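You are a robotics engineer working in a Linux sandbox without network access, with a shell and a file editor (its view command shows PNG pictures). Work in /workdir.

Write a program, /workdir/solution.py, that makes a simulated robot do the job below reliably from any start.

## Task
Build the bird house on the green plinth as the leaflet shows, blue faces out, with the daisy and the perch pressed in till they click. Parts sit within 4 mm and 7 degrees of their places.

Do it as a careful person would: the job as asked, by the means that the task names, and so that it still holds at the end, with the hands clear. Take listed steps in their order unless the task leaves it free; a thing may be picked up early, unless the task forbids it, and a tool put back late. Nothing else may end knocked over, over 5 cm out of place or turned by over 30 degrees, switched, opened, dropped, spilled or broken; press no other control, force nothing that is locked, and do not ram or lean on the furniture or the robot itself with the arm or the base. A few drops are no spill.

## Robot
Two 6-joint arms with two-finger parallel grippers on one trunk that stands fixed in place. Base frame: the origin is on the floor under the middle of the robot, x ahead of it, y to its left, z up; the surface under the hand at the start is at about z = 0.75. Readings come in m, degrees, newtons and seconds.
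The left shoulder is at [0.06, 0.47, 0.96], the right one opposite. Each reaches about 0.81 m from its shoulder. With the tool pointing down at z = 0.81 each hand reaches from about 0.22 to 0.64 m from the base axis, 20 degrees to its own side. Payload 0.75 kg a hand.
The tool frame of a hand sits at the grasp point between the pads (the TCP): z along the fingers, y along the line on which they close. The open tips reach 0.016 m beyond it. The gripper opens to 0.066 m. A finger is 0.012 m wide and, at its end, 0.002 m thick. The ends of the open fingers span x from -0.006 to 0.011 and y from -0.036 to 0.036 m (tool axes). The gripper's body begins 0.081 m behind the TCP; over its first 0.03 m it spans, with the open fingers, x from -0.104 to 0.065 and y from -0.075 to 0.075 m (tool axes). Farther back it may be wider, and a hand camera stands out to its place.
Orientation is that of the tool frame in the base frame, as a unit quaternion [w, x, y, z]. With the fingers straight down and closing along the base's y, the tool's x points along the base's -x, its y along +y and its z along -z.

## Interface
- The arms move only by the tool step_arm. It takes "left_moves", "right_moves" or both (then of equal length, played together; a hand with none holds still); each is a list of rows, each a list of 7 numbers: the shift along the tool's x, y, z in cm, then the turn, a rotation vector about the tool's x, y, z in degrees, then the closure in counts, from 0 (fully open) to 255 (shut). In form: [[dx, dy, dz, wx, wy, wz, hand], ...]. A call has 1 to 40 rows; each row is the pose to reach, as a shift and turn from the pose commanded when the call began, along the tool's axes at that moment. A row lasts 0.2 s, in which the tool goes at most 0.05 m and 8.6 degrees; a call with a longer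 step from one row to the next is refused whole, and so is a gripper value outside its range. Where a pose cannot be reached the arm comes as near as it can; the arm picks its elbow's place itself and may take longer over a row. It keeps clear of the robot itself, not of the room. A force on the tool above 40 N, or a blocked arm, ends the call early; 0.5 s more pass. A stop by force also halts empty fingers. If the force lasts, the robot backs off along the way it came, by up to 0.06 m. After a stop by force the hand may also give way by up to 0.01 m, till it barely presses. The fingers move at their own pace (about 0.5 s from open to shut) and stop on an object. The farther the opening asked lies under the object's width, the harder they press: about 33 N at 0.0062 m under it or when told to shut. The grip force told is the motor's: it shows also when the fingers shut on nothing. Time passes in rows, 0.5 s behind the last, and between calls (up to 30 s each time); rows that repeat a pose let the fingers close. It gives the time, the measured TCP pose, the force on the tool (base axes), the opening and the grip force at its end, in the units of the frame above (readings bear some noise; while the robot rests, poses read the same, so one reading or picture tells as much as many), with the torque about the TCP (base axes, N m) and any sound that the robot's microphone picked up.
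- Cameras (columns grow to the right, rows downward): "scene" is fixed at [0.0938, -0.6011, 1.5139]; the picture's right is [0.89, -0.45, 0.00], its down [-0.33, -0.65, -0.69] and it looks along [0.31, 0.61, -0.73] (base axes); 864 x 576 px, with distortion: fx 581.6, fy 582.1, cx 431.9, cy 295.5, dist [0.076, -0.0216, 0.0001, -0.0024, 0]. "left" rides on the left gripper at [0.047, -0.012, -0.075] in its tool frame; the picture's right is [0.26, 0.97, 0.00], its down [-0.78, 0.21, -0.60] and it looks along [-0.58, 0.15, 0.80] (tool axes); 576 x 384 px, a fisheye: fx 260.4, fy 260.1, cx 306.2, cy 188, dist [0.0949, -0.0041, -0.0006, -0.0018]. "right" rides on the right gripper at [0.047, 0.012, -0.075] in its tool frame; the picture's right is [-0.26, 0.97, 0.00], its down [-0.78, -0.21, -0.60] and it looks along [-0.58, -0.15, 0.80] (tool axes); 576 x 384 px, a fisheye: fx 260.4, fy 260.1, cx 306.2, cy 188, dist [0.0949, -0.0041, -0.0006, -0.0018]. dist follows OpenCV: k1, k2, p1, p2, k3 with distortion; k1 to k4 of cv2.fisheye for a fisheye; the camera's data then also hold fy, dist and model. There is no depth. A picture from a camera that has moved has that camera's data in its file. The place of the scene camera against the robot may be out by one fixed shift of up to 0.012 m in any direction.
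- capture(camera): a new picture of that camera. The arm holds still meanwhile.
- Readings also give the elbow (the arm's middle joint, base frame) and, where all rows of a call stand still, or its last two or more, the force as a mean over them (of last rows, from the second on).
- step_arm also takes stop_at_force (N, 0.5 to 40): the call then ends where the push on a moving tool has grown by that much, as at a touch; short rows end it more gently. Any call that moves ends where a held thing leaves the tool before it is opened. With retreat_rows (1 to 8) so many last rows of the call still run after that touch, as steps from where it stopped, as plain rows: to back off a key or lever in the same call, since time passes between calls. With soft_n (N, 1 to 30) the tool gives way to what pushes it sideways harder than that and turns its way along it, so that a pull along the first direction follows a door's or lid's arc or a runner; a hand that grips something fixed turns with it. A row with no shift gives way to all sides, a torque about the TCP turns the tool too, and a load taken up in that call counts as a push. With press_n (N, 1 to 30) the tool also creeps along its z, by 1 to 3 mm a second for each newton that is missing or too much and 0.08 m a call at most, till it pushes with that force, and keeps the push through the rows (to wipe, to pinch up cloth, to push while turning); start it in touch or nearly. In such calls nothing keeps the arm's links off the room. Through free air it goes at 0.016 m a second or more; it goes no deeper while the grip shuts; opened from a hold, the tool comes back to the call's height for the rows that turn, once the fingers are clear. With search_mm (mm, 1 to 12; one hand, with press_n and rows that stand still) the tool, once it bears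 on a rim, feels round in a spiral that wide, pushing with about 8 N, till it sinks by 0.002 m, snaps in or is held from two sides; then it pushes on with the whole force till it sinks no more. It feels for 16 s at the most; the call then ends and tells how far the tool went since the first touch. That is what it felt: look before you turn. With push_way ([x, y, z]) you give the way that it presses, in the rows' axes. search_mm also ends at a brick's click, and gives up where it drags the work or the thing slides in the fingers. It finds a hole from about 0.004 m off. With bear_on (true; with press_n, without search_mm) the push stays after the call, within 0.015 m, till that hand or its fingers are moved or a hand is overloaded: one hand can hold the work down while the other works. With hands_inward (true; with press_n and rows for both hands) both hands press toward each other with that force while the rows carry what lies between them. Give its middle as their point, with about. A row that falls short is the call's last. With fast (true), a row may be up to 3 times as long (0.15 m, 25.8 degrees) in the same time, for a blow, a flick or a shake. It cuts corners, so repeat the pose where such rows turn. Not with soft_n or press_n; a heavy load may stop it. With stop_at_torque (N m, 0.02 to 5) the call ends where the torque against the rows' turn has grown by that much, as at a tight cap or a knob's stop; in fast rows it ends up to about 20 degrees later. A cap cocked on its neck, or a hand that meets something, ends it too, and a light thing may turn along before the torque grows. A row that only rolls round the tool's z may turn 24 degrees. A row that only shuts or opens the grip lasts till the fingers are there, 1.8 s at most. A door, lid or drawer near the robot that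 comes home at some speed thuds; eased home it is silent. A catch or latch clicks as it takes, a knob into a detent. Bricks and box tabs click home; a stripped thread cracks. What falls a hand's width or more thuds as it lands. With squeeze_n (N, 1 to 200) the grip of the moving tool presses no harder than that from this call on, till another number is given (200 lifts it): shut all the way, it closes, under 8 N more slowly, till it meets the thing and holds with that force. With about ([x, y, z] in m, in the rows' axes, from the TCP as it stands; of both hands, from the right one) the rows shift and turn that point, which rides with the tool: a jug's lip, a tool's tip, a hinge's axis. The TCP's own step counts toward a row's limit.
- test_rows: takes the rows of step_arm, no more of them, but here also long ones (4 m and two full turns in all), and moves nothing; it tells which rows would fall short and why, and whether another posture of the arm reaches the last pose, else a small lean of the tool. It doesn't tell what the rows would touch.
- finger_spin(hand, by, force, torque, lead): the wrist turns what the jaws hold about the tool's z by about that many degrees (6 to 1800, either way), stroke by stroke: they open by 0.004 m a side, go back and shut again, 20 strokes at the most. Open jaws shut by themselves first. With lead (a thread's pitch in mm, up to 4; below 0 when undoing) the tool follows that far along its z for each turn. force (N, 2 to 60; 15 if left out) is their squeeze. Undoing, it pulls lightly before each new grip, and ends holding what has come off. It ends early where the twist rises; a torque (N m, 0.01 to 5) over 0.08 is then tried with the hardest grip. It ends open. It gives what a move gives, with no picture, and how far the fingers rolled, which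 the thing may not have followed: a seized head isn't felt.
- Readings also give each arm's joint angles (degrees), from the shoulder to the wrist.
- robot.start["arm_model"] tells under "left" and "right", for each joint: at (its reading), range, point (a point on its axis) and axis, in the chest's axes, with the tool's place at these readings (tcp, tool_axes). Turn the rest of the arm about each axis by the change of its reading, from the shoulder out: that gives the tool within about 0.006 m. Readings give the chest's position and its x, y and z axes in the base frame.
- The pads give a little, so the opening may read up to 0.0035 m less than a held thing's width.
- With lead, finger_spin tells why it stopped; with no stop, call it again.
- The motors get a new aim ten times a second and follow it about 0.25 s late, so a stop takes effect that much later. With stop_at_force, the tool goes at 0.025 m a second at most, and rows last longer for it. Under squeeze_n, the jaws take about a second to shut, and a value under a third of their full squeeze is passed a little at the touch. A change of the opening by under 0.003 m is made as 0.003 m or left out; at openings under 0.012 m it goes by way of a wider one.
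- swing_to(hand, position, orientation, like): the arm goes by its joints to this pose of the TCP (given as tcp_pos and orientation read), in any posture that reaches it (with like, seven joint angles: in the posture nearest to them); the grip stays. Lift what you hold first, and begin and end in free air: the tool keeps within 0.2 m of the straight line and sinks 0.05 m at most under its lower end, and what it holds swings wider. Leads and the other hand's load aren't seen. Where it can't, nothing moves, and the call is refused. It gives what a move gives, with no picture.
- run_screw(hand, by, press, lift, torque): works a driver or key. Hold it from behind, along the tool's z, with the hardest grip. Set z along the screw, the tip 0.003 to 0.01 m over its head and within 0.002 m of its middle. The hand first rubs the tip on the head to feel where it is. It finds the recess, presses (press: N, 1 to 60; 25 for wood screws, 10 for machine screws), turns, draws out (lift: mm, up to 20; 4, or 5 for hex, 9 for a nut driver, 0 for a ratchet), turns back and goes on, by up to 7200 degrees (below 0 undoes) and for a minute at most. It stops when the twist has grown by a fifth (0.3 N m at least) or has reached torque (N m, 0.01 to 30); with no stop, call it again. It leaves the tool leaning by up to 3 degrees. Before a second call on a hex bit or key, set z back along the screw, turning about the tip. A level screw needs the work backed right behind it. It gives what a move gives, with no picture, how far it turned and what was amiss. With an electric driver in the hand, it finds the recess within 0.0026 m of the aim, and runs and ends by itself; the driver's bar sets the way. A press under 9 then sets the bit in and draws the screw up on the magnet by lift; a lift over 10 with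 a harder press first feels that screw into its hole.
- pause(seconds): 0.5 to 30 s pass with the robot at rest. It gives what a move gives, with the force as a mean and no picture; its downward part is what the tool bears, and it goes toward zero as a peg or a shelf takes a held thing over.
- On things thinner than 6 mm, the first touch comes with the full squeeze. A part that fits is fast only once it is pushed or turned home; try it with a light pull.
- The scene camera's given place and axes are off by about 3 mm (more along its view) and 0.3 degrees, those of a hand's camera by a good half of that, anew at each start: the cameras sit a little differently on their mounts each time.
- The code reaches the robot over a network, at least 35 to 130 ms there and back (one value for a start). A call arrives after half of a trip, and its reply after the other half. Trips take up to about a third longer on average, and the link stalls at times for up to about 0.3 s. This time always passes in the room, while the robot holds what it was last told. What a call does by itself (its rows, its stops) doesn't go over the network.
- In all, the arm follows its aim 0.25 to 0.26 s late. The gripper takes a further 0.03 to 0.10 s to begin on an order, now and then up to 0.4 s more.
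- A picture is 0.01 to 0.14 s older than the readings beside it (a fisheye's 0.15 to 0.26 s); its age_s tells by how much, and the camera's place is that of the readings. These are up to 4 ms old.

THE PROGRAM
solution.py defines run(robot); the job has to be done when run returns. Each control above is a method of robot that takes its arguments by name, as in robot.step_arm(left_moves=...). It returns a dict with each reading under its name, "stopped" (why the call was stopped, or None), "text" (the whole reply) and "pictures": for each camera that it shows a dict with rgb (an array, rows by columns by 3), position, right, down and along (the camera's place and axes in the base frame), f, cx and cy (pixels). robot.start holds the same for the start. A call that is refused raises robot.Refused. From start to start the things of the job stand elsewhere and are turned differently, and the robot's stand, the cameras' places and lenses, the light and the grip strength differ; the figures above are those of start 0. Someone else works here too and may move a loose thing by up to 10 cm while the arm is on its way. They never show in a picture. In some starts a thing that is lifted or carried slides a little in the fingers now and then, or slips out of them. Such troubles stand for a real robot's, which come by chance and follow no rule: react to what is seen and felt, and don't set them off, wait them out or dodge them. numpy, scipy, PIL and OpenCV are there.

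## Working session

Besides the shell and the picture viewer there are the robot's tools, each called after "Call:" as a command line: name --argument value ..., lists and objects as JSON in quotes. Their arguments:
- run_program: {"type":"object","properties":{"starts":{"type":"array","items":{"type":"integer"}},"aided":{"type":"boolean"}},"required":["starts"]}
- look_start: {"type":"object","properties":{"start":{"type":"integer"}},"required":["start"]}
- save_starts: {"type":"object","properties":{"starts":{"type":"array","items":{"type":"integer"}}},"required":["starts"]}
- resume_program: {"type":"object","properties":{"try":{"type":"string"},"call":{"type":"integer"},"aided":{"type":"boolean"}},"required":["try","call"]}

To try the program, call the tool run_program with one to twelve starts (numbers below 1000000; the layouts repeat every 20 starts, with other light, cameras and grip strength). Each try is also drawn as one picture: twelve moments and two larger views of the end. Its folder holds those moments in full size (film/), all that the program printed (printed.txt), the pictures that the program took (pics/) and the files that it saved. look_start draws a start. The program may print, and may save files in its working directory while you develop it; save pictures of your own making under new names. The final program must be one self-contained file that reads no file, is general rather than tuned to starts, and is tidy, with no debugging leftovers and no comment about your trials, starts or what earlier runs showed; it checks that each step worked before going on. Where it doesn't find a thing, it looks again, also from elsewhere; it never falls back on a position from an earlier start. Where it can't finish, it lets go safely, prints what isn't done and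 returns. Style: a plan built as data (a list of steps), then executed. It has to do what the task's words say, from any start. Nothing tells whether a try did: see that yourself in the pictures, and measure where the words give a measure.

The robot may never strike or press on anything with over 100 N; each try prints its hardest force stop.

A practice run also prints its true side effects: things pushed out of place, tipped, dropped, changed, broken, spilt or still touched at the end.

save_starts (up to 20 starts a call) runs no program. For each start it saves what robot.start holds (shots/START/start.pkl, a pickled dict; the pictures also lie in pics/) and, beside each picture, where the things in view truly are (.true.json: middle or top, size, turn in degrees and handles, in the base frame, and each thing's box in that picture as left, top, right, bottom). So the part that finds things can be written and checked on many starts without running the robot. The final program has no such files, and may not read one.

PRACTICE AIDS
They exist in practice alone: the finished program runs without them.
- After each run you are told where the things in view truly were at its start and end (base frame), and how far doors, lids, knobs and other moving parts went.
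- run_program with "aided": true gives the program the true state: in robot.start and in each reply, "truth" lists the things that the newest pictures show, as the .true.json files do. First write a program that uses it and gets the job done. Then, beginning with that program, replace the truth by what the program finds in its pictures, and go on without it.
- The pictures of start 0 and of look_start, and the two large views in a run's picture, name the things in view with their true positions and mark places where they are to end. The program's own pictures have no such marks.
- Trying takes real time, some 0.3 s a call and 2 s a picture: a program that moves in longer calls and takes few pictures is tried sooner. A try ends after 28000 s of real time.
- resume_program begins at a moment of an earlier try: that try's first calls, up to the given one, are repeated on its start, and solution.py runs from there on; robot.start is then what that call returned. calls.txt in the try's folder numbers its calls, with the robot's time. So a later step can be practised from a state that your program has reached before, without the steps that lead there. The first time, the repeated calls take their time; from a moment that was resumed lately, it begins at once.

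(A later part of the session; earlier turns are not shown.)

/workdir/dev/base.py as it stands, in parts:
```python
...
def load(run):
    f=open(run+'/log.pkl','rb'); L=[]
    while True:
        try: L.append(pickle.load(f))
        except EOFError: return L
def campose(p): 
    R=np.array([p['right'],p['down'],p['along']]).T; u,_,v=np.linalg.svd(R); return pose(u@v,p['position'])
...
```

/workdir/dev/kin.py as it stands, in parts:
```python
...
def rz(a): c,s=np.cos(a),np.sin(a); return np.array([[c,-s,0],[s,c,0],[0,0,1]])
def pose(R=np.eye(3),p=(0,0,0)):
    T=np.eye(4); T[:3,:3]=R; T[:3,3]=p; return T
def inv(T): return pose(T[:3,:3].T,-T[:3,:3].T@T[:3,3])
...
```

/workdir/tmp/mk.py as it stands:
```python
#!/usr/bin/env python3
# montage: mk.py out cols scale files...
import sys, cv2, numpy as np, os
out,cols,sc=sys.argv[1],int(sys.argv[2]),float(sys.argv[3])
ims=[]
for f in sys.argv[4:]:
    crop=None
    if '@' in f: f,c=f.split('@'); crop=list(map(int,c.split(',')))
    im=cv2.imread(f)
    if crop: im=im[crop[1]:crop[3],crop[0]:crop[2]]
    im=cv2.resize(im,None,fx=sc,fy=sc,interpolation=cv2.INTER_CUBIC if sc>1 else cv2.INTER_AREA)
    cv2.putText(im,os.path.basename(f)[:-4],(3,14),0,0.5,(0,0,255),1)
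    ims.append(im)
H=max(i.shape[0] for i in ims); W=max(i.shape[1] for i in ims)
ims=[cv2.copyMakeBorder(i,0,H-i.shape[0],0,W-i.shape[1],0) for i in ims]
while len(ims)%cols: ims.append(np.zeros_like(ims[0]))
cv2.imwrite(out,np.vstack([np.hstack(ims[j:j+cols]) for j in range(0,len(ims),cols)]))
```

Call:
run_program --starts '[0]' --aided true

```text
start 0: the program ran to its end; ended at 231 s after 181 calls; force stops 0; side effects: none; picture: runs/003_start0/film.png
truly, at the start (base frame, m): bird house plinth middle [0.429, 0.044, 0.763], turned -77.0 degrees; grooved post middle [0.388, 0.292, 0.82], turned -84.0 degrees; grooved post middle [0.467, 0.3, 0.82], turned 6.0 degrees; grooved post middle [0.394, 0.227, 0.82], turned -84.0 degrees; grooved post middle [0.474, 0.236, 0.82], turned -174.0 degrees; side wall middle [0.343, 0.408, 0.81], turned -84.0 degrees; side wall middle [0.391, 0.413, 0.81], turned -84.0 degrees; drilled gable middle [0.442, 0.418, 0.841], turned -84.0 degrees; plain gable middle [0.487, 0.423, 0.841], turned -84.0 degrees; picket fence middle [0.438, -0.333, 0.792], turned -90.0 degrees; picket fence middle [0.491, -0.333, 0.792], turned -90.0 degrees; pitched roof middle [0.452, -0.173, 0.809], turned -90.0 degrees; daisy ring middle [0.364, -0.285, 0.767], turned -90.0 degrees; perch peg middle [0.351, -0.373, 0.767], turned 79.0 degrees; parts board middle [0.432, -0.233, 0.761], turned -90.0 degrees; leaflet middle [0.65, -0.19, 0.883], turned -90.0 degrees
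truly, at the end (base frame, m): bird house plinth middle [0.429, 0.044, 0.763], turned -77.0 degrees; grooved post middle [0.388, 0.292, 0.82], turned -84.0 degrees; grooved post middle [0.467, 0.3, 0.82], turned 6.0 degrees; grooved post middle [0.394, 0.227, 0.82], turned -84.0 degrees; grooved post middle [0.474, 0.236, 0.82], turned -174.0 degrees; side wall middle [0.343, 0.408, 0.81], turned -84.0 degrees; side wall middle [0.391, 0.413, 0.81], turned -84.0 degrees; drilled gable middle [0.442, 0.418, 0.841], turned -84.0 degrees; plain gable middle [0.487, 0.423, 0.841], turned -84.0 degrees; picket fence middle [0.438, -0.333, 0.792], turned -90.0 degrees; picket fence middle [0.491, -0.333, 0.792], turned -90.0 degrees; pitched roof middle [0.452, -0.173, 0.809], turned -90.0 degrees; daisy ring middle [0.364, -0.285, 0.767], turned -90.0 degrees; perch peg middle [0.351, -0.373, 0.767], turned 79.0 degrees; gel swatch tile middle [0.39, -0.45, 0.751], turned -90.0 degrees; parts board middle [0.423, 0.336, 0.765], turned -84.0 degrees
truly, parts that move: thirty second key slides from 0 (shut) to 2 (open) mm: -0 at the start, -0 to -0 on the way, -0 at the end; sixty second key slides from 0 (shut) to 2 (open) mm: -0 at the start, -0 to -0 on the way, -0 at the end
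  21.7  57.9 -57.6]
1 2 [ -3.3   6.1 -10.4] [ -3.3   4.1 -10.4   1.5   1.5  -0.2] [-2.1, 2.4, -2.0] [-0.12, -0.05, 0.05] [ 41.9  30.1  78.8  21.7  57.9 -57.4]
1 0 [-3.3  4.1 -8.7] [-3.3  4.1 -8.7  1.3  1.3 -0.1] [-3.1, 2.0, -2.1] [-0.11, -0.07, 0.01] [ 42.   30.   78.5  21.6  57.9 -57.3]
1 -2 [-2.1  1.7 -5.1] [-2.1  3.7 -5.1  1.   1.  -0.1] [-4.7, 4.2, -1.0] [-0.13, -0.12, 0.06] [ 42.2  30.   77.9  21.5  58.  -57. ]
1 0 [-1.9  1.5 -4.6] [-1.9  1.5 -4.6  1.   1.  -0.1] [1.4, -0.4, -0.5] [0.0, 0.01, -0.01] [ 42.2  30.   77.8  21.5  58.  -57. ]
2 1 [-2.1  1.6 -4.6] [-2.1  1.6 -5.6  1.   1.  -0.1] [-1.7, 2.2, -1.3] [-0.13, -0.1, 0.07] [ 42.2  30.   77.8  21.5  58.1 -57. ]
2 2 [-2.   1.8 -4.3] [-2.   1.8 -6.3  1.   1.  -0.1] [-1.4, 1.1, -1.8] [-0.13, -0.08, 0.09] [ 42.2  30.   77.8  21.5  58.1 -57. ]
2 3 [-2.9  2.5 -4.7] [-2.9  2.5 -7.7  1.3  1.2 -0.3] [-5.1, 3.0, -2.2] [-0.13, -0.08, 0.06] [ 42.2  30.   77.8  21.4  58.5 -56.9]
2 4 [-2.8  2.4 -4.4] [-2.8  2.4 -8.4  1.2  1.1 -0.2] [-1.1, 1.8, -2.0] [-0.11, -0.05, 0.01] [ 42.2  30.   77.7  21.4  58.5 -56.9]
2 6 [-3.3  2.7 -4.3] [ -3.3   2.7 -10.3   1.3   1.3  -0.3] [-1.7, 1.6, -2.9] [-0.15, -0.12, 0.04] [ 42.2  30.   77.7  21.4  58.7 -56.9]
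2 8 [-3.7  3.  -4. ] [ -3.7   3.  -12.    1.5   1.4  -0.2] [-0.3, 0.8, -3.8] [-0.15, -0.13, 0.08] [ 42.2  30.   77.6  21.3  58.9 -56.8]
2 7 [-3.6  2.9 -3.6] [ -3.6   2.9 -10.6   1.4   1.3  -0.3] [-1.5, 1.2, -2.1] [-0.1, -0.08, 0.05] [ 42.2  30.   77.6  21.3  59.  -56.8]
2 6 [-3.4  2.9 -3.5] [-3.4  2.9 -9.5  1.4  1.3 -0.3] [-0.9, 0.8, -1.3] [0.06, 0.08, 0.0] [ 42.2  30.   77.6  21.3  59.  -56.8]
2 5 [-3.3  2.8 -3.2] [-3.3  2.8 -8.2  1.3  1.3 -0.3] [-1.2, 0.8, -1.3] [0.07, 0.12, -0.07] [ 42.2  30.   77.6  21.3  58.9 -56.8]
2 4 [-2.7  2.4 -2.8] [-2.7  2.4 -6.8  1.3  1.2 -0.3] [-0.3, 0.1, 0.6] [0.12, 0.15, -0.04] [ 42.2  30.   77.5  21.3  58.8 -56.8]
2 3 [-2.3  2.1 -2.7] [-2.3  2.1 -5.7  1.2  0.9 -0.2] [1.0, -1.2, 0.5] [0.12, 0.15, -0.09] [ 42.2  29.9  77.5  21.3  58.6 -56.8]
2 2 [-2.3  2.1 -2.6] [-2.3  2.1 -4.6  1.2  0.9 -0.2] [2.3, -0.7, 0.3] [0.12, 0.16, -0.1] [ 42.2  29.9  77.5  21.3  58.6 -56.8]
2 0 [-1.4  1.4 -2.3] [-1.4  1.4 -2.3  1.   0.8 -0.2] [0.4, -1.0, 1.4] [0.14, 0.09, -0.05] [ 42.2  29.9  77.5  21.3  58.3 -56.8]
2 -2 [-1.2  1.3 -3.3] [-1.2  1.3 -1.3  0.8  0.6 -0.2] [3.7, -3.5, 2.2] [0.15, 0.09, -0.07] [ 42.2  29.9  77.8  21.5  57.9 -57.1]
2 0 [-1.3  1.3 -3.4] [-1.3  1.3 -3.4  0.8  0.6 -0.2] [1.0, -0.2, -1.3] [-0.04, -0.13, 0.08] [ 42.2  29.9  77.8  21.5  57.9 -57.1]
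```

```bash
cd /workdir; head -65 runs/003_start0/printed.txt | cut -c1-150; ls runs/003_start0/pics/*.png | xargs -n1 basename | tr '\n' ' '
```

```text
plinth 180 80 [-4.4  3.5 -0.4  1.   0.8  0.2] [ 46.  57.  30.   8. 101.  34.] None 5.4
plinth 180 55 [-2.4  0.6  2.4  0.2  0.4 -0.4] [ 57.  32.  79. -12.  59.  56.] None 8.7
plinth 135 60 [-1.7  1.6  2.5  0.4  0.1 -0.1] [49. 31. 79.  1. 60. -8.] None 14.2
plinth 90 65 [-0.8  2.   3.2  0.4  0.1 -0. ] [ 46.  39.  64.   3.  74. -60.] None 19.7
plinth 220 60 [-1.9  3.7 -7.4  1.4  1.1 -0.4] [ 57.  49.  48. -10.  84.  86.] None 27.4
posts 180 85 [ 1.8  2.3  0.7  0.5  0.7 -0. ] [22. 23. 80. 12. 88. 28.] None 32.5
posts 180 60 [-0.4  0.5  5.2  0.   0.2 -0.3] [ 34.   4. 106.  -5.  61.  23.] None 36.6
posts 225 55 [-0.9 -0.5  5.5  0.1  0.4 -0.3] [ 42.  12.  97. -16.  70.  79.] None 41.1
posts 270 60 [-0.7  1.   5.4  0.   0.2 -0.7] [ 36.  22.  80.  -8.  84. 112.] None 45.6
posts 0 65 [-1.1  0.   0.4  0.5  0.8 -0.1] [ 22.  21.  82.  10.  81. 164.] None 50.5
posts 310 55 [-1.4  0.5  5.9  0.2  0.2 -0.3] [ 35.  32.  65.  -7.  97. 158.] None 54.3
walls 180 80 [ 0.4 -1.   3.2  0.2  0.7 -0. ] [ 11.   8.  98.  -1.  85. -12.] None 61.4
walls 180 45 [-0.5  0.3  4.6 -0.1  0.  -0.2] [ 12. -26. 142.  -2.  38.   8.] None 65.7
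walls 150 50 [ 1.5 -1.2  6.2 -0.1  0.1 -0. ] [ -5. -17. 132.  18.  52. -53.] None 70.0
walls 90 55 [ 2.  -1.1  5.5  0.   0.4 -0.1] [  -8.    6.  104.   15.   76. -109.] None 74.7
walls 0 65 [-1.3 -0.8  4.7 -0.3  0.1 -0.2] [  12.   13.   92.   -4.   82. -167.] None 79.8
walls 45 60 [ 1.7 -1.5  3.8  0.1  0.3 -0.2] [   1.   14.   92.    6.   83. -145.] None 83.7
walls 210 50 [ 0.6  0.4  5.  -0.2  0.3 -0.3] [ 28. -13. 128. -20.  55.  55.] None 91.9
roof 180 85 [-2.3  1.5  5.6  0.1  0.3  0. ] [ 34.  41.  48.   8. 104.  17.] None 98.1
roof 180 50 [-0.8 -0.1  6.4 -0.3  0.3  0.2] [ 50.   9. 104. -18.  54.  47.] None 102.4
roof 135 55 [-1.2 -0.4  4.1 -0.2  0.3  0.4] [ 51.  28.  74. -15.  79.  86.] None 106.9
roof 225 50 [ 2.3  1.5  4.9 -0.2  0.2  0.2] [ 32.   5. 111.  10.  46. -27.] None 112.8
roof 270 60 [-0.4  1.1  6.3 -0.3  0.1  0.2] [ 27.  22.  82.  11.  75. -72.] None 117.3
fence 180 85 [ 1.9  3.4  5.9 -0.   0.1  0.3] [ 27.  31.  84. -14.  78. -46.] None 122.0
fence 180 45 [-0.8  1.   4.2  0.   0.2  0. ] [ 24.   6. 128. -18.  23.  32.] None 128.4
fence 225 50 [-2.8  2.5  6.9  0.2  0.2  0.4] [ 10.  10. 119.  23.  38. -60.] None 134.1
fence 270 55 [ 2.   1.7  5.6 -0.2  0.1  0.3] [  8.  22.  98.  18.  62. -97.] None 139.4
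daisy 180 85 [1.2 0.5 9.2 0.1 0.1 0.3] [ 41.  25. 105. -15.  64. -38.] None 144.9
daisy 200 55 [-0.2  0.9  7.4  0.1  0.2  0.3] [ 32.   8. 132.  -3.  25.   4.] None 151.6
daisy 270 60 [ 0.4  3.6  6.  -0.1 -0.1 -0.1] [ 25.  16. 119.  15.  45. -82.] None 158.2
peg 180 85 [2.7 3.8 4.5 0.1 0.1 0.3] [ 32.  18. 120. -19.  56. -43.] None 164.1
peg 180 55 [ 1.2  0.4  6.2 -0.1  0.   0.2] [ 20.   1. 143.  -5.  21.  18.] None 171.6
peg 270 60 [ 1.8  2.1  7.8  0.2  0.2 -0.2] [ 10.  10. 128.  15.  45. -96.] None 178.9
small steps
0 1 [-3.7  2.  -1.7] [-4.7  2.  -1.7  0.8  0.8 -0.1] [-6.3, 6.6, 0.1] [-0.05, 0.02, 0.02] [ 42.3  29.5  78.2  21.5  58.1 -56.9]
0 2 [-2.3  2.1 -1.8] [-4.3  2.1 -1.8  0.9  0.7 -0.1] [-5.7, 5.8, -1.4] [-0.07, -0.12, 0.04] [ 42.2  29.6  78.   21.5  58.1 -57. ]
0 3 [-1.1  1.8 -1.9] [-4.1  1.8 -1.9  0.8  0.7 -0.1] [-7.3, 5.8, 0.3] [-0.1, -0.16, 0.1] [ 42.1  29.8  77.7  21.5  58.1 -57. ]
0 4 [-0.8  2.  -1.4] [-4.8  2.  -1.4  0.7  0.7 -0.2] [-6.9, 5.6, -1.1] [-0.14, -0.12, 0.09] [ 42.1  29.8  77.6  21.5  58.3 -57. ]
0 6 [ 1.2  1.3 -0.8] [-4.8  1.3 -0.8  0.7  0.7 -0.2] [-7.0, 5.7, -1.7] [-0.13, -0.13, 0.09] [ 42.   30.1  76.9  21.5  58.7 -57. ]
0 8 [ 3.1  2.3 -1.5] [-4.9  2.3 -1.5  0.7  0.7 -0.2] [-6.3, 4.9, -1.4] [-0.08, -0.1, 0.06] [ 41.7  30.4  76.7  21.5  58.7 -57.2]
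0 7 [ 3.4  2.4 -1.5] [-3.6  2.4 -1.5  0.7  0.7 -0.2] [-6.3, 5.3, -0.8] [-0.07, -0.09, 0.05] [ 41.7  30.4  76.6  21.5  58.7 -57.3]
0 6 [ 3.5  2.3 -1.4] [-2.5  2.3 -1.4  0.7  0.7 -0.2] [-4.1, 4.0, -1.7] [-0.13, -0.09, 0.07] [ 41.7  30.4  76.6  21.5  58.8 -57.3]
0 5 [ 3.6  2.3 -1.4] [-1.4  2.3 -1.4  0.7  0.7 -0.2] [-3.5, 3.0, -0.7] [-0.03, -0.07, 0.03] [ 41.7  30.4  76.6  21.5  58.8 -57.3]
0 4 [ 2.7  1.5 -1.5] [-1.3  1.5 -1.5  0.8  0.7 -0.2] [1.5, -0.6, 0.4] [0.06, 0.07, -0.03] [ 41.8  30.4  76.6  21.5  58.8 -57.2]
0 3 [ 2.2  1.5 -2. ] [-0.8  1.5 -2.   0.9  0.7 -0.2] [4.6, -3.1, 1.4] [0.09, 0.16, -0.07] [ 41.9  30.4  76.7  21.5  58.7 -57.2]
0 2 [ 1.6  1.8 -3.2] [-0.4  1.8 -3.2  0.9  0.7 -0.2] [4.4, -4.3, 0.2] [0.12, 0.17, -0.07] [ 41.9  30.4  76.9  21.5  58.5 -57.2]
0 0 [-0.4  1.2 -5.2] [-0.4  1.2 -5.2  1.1  0.9 -0.3] [5.7, -5.1, 1.2] [0.08, 0.15, -0.08] [ 42.1  30.4  77.4  21.5  58.3 -57.2]
0 -2 [-2.9  0.9 -7.8] [-0.9  0.9 -7.8  1.2  1.1 -0.3] [7.0, -5.6, -0.2] [0.09, 0.12, -0.1] [ 42.3  30.4  77.8  21.5  58.  -57.1]
0 0 [-3.   1.  -7.8] [-3.   1.  -7.8  1.2  1.1 -0.3] [3.3, -3.4, -0.7] [0.07, 0.03, -0.02] [ 42.3  30.4  77.9  21.5  58.  -57.1]
1 1 [-3.   1.  -7.8] [-3.   0.  -7.8  1.2  1.1 -0.3] [4.0, -4.7, -0.7] [-0.03, -0.01, -0.04] [ 42.3  30.3  77.9  21.5  58.  -57.1]
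1 2 [-2.4  2.  -7.7] [-2.4  0.  -7.7  1.2  1.1 -0.2] [5.7, -6.3, 0.0] [0.09, 0.01, -0.03] [ 42.2  30.3  77.9  21.5  58.  -57.1]
1 3 [-2.4  3.1 -8.8] [-2.4  0.1 -8.8  1.3  1.2 -0.3] [5.9, -6.4, 0.0] [0.05, 0.01, -0.05] [ 42.1  30.3  78.1  21.5  58.  -57.2]
1 4 [-2.5  3.2 -8.8] [-2.5 -0.8 -8.8  1.3  1.2 -0.3] [5.9, -5.5, -0.6] [0.09, 0.04, -0.02] [ 42.1  30.3  78.1  21.5  58.  -57.2]
1 6 [ -2.2   6.8 -11.4] [ -2.2   0.8 -11.4   1.6   1.5  -0.3] [7.1, -6.5, -0.3] [0.13, 0.11, -0.07] [ 41.7  30.3  78.7  21.7  57.9 -57.7]
1 8 [ -2.1   7.9 -12.1] [ -2.1  -0.1 -12.1   1.6   1.5  -0.3] [8.8, -5.9, -0.6] [0.12, 0.11, -0.06] [ 41.6  30.2  78.9  21.7  57.9 -57.9]
1 7 [ -2.1   7.9 -12. ] [ -2.1   0.9 -12.    1.6   1.5  -0.3] [4.6, -4.1, -1.9] [0.06, 0.0, -0.02] [ 41.6  30.2  78.9  21.7  57.9 -57.9]
1 6 [ -2.1   7.9 -11.7] [ -2.1   1.9 -11.7   1.6   1.5  -0.3] [3.4, -3.1, -2.8] [-0.01, -0.04, -0.01] [ 41.6  30.1  78.9  21.7  57.9 -57.9]
1 5 [ -2.    7.6 -11.4] [ -2.    2.6 -11.4   1.5   1.5  -0.2] [2.1, -1.9, -2.2] [-0.04, -0.05, 0.01] [ 41.7  30.1  78.9  21.7  57.9 -57.7]
1 4 [ -2.2   7.3 -11.2] [ -2.2   3.3 -11.2   1.5   1.5  -0.2] [1.3, -1.3, -2.1] [-0.08, -0.04, 0.03] [ 41.7  30.1  78.9  21.7  57.9 -57.7]
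1 3 [ -2.3   7.2 -10.8] [ -2.3   4.2 -10.8   1.5   1.5  -0.2] [-0.8, 0.3, -2.8] [-0.07, 0.0, 0.03] [ 41.7  30.1  78.9  21.7  57.9 -57.6]
1 2 [ -3.3   6.1 -10.4] [ -3.3   4.1 -10.4   1.5   1.5  -0.2] [-2.1, 2.4, -2.0] [-0.12, -0.05, 0.05] [ 41.9  30.1  78.8  21.7  57.9 -57.4]
1 0 [-3.3  4.1 -8.7] [-3.3  4.1 -8.7  1.3  1.3 -0.1] [-3.1, 2.0, -2.1] [-0.11, -0.07, 0.01] [ 42.   30.   78.5  21.6  57.9 -57.3]
1 -2 [-2.1  1.7 -5.1] [-2.1  3.7 -5.1  1.   1.  -0.1] [-4.7, 4.2, -1.0] [-0.13, -0.12, 0.06] [ 42.2  30.   77.9  21.5  58.  -57. ]
1 0 [-1.9  1.5 -4.6] [-1.9  1.5 -4.6  1.   1.  -0.1] [1.4, -0.4, -0.5] [0.0, 0.01, -0.01] [ 42.2  30.   77.8  21.5  58.  -57. ]
2 1 [-2.1  1.6 -4.6] [-2.1  1.6 -5.6  1.   1.  -0.1] [-1.7, 2.2, -1.3] [-0.13, -0.1, 0.07] [ 42.2  30.   77.8  21.5  58.1 -57. ]
000_left.png 000_right.png 000_scene.png 005_left.png 008_left.png 013_left.png 018_left.png 023_left.png 028_left.png 033_left.png 037_left.png 042_left.png 047_left.png 051_left.png 057_left.png 061_left.png 066_left.png 071_left.png 076_left.png 080_left.png 087_left.png 093_right.png 098_right.png 102_right.png 107_right.png 112_right.png 117_right.png 122_right.png 126_right.png 131_right.png 136_right.png 140_right.png 145_right.png 150_right.png 155_right.png 159_right.png 162_scene.png 
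```

```bash
cd /workdir; P=runs/003_start0/pics; python3 tmp/mk.py tmp/a.jpg 3 1 $P/0{05,08,18,28,33,37,42,47,51}_left.png; python3 tmp/mk.py tmp/b.jpg 3 1 $P/0{57,61,66,71,76,80}_left.png $P/{093,098,107}_right.png;  python3 tmp/mk.py tmp/c.jpg 3 1 $P/{117,122,126,136,140,145,150,155,159}_right.png
```

```text
(no output)
```

View /workdir/tmp/a.jpg

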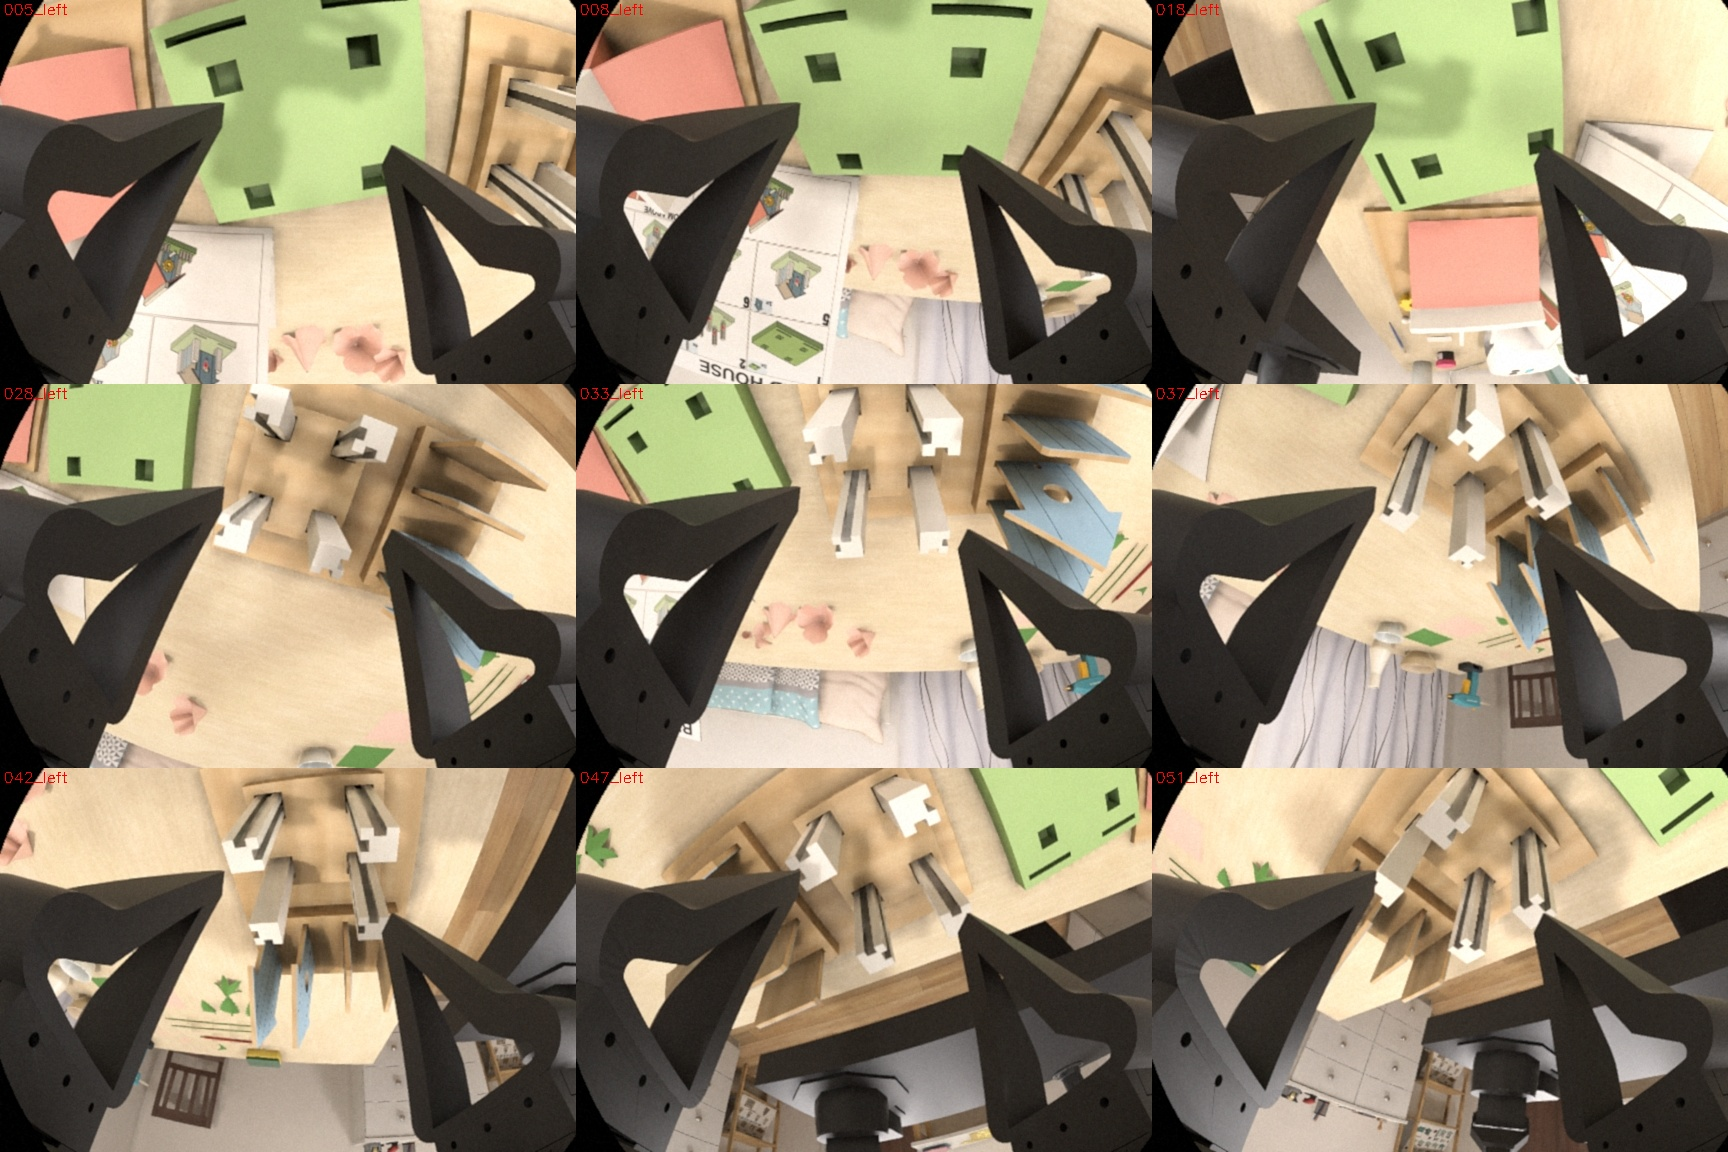

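View /workdir/tmp/b.jpg

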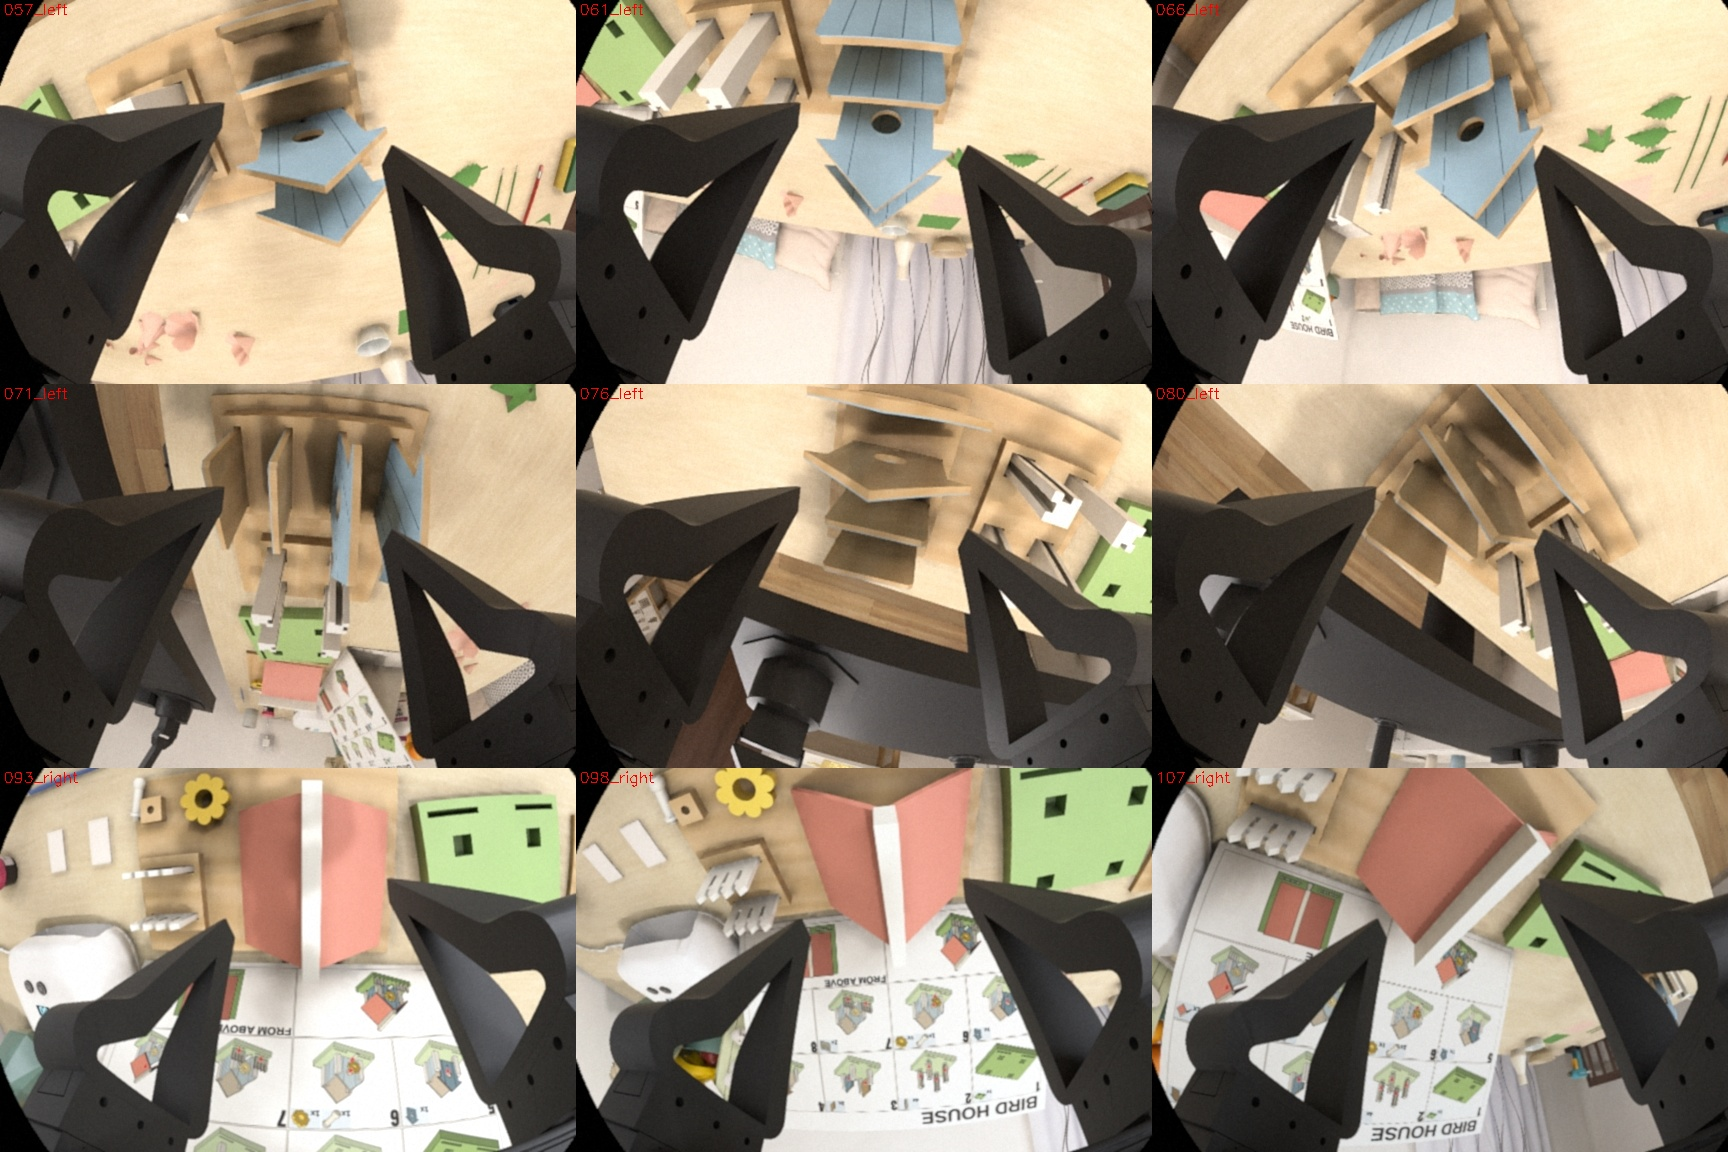

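View /workdir/tmp/c.jpg

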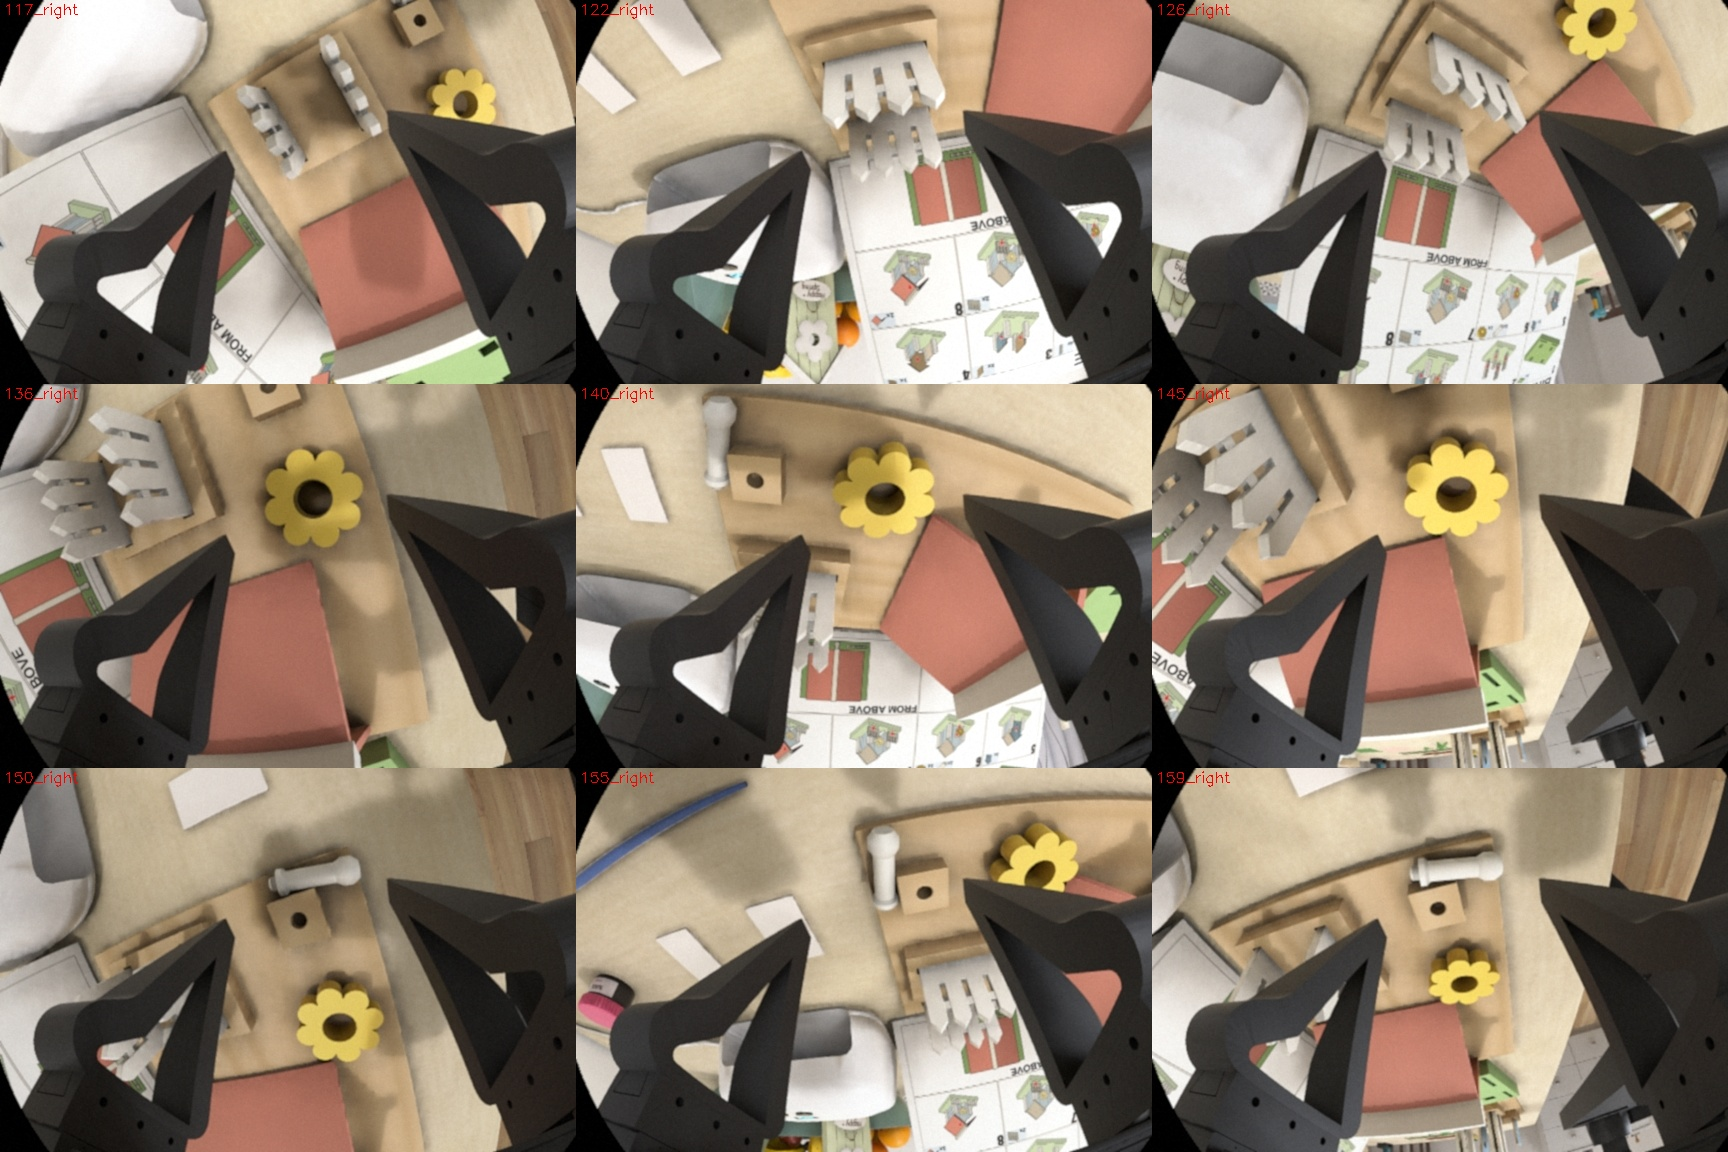

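```bash
cd /workdir
cat > tmp/rect.py <<'E'
import sys,json,cv2; sys.path.insert(0,'dev')
from base import *
def proj(p,Pc):
    x,y,z=Pc[...,0],Pc[...,1],Pc[...,2]; d=p['dist']
    if p['model']=='fisheye':
        r=np.hypot(x,y)+1e-12; t=np.arctan2(r,z); t2=t*t; s=t*(1+t2*(d[0]+t2*(d[1]+t2*(d[2]+t2*d[3]))))/r; u,v=x*s,y*s
    else:
        a,b=x/z,y/z; r2=a*a+b*b; k=1+r2*(d[0]+r2*(d[1]+r2*d[4])); u=a*k+2*d[2]*a*b+d[3]*(r2+2*a*a); v=b*k+d[2]*(r2+2*b*b)+2*d[3]*a*b
    return np.stack([u*p['f']+p['cx'],v*p['fy']+p['cy']],-1)
def rect(p,C,T,xr,yr,s=3,grid=10):
    xs=np.arange(xr[0],xr[1],1/s); ys=np.arange(yr[1],yr[0],-1/s); X,Y=np.meshgrid(xs,ys)
    M=inv(C)@T; P=np.stack([X,Y,0*X],-1)*1e-3@M[:3,:3].T+M[:3,3]; uv=proj(p,P).astype(np.float32)
    im=cv2.remap(p['rgb'][...,::-1].copy(),uv[...,0],uv[...,1],cv2.INTER_CUBIC)
    for x in range(int(np.ceil(xr[0]/grid))*grid,xr[1],grid):
        for y in range(int(np.ceil(yr[0]/grid))*grid,yr[1],grid):
            cv2.circle(im,(int((x-xr[0])*s),int((yr[1]-y)*s)),2 if x%50==0 and y%50==0 else 1,(0,0,255) if x and y else (255,0,0),-1)
    return im
if __name__=='__main__':
    ims=[]
    for i,name,z in ((9,'bird house plinth',0.776),(3,'L',0.780),(4,'R',0.759)):
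        s=pickle.load(open(f'shots/{i}/start.pkl','rb')); p=s['pictures']['scene']; th=json.load(open(f'shots/{i}/pics/000_scene.true.json'))['things']
        if name=='L': t=[t for t in th if t['name']=='side wall'][1]
        elif name=='R': t=[t for t in th if t['name']=='parts board'][0]
        else: t=[t for t in th if t['name']==name][0]
        T=pose(rz(t['yaw']*D),[*t['centre'][:2],z])
        ims.append(rect(p,campose(p),T,{'L':(-80,260),'R':(-160,160)}.get(name,(-110,110)),(-130,130),2))
    cv2.imwrite('tmp/a.jpg',np.hstack(ims))
E
python3 tmp/rect.py; grep -o '{"name": "parts board[^}]*}' shots/9/pics/000_scene.true.json
```

```text
{"name": "parts board", "centre": [0.43, -0.222, 0.761], "size": [0.3, 0.21, 0.023], "yaw": -91.0, "tilt": 0, "foot_top_z": [0.75, 0.773], "box": [496, 185, 710, 329]}
{"name": "parts board", "centre": [0.392, 0.335, 0.765], "size": [0.3, 0.21, 0.031], "yaw": -93.0, "tilt": 0, "foot_top_z": [0.75, 0.781], "box": [134, 248, 342, 388]}
```

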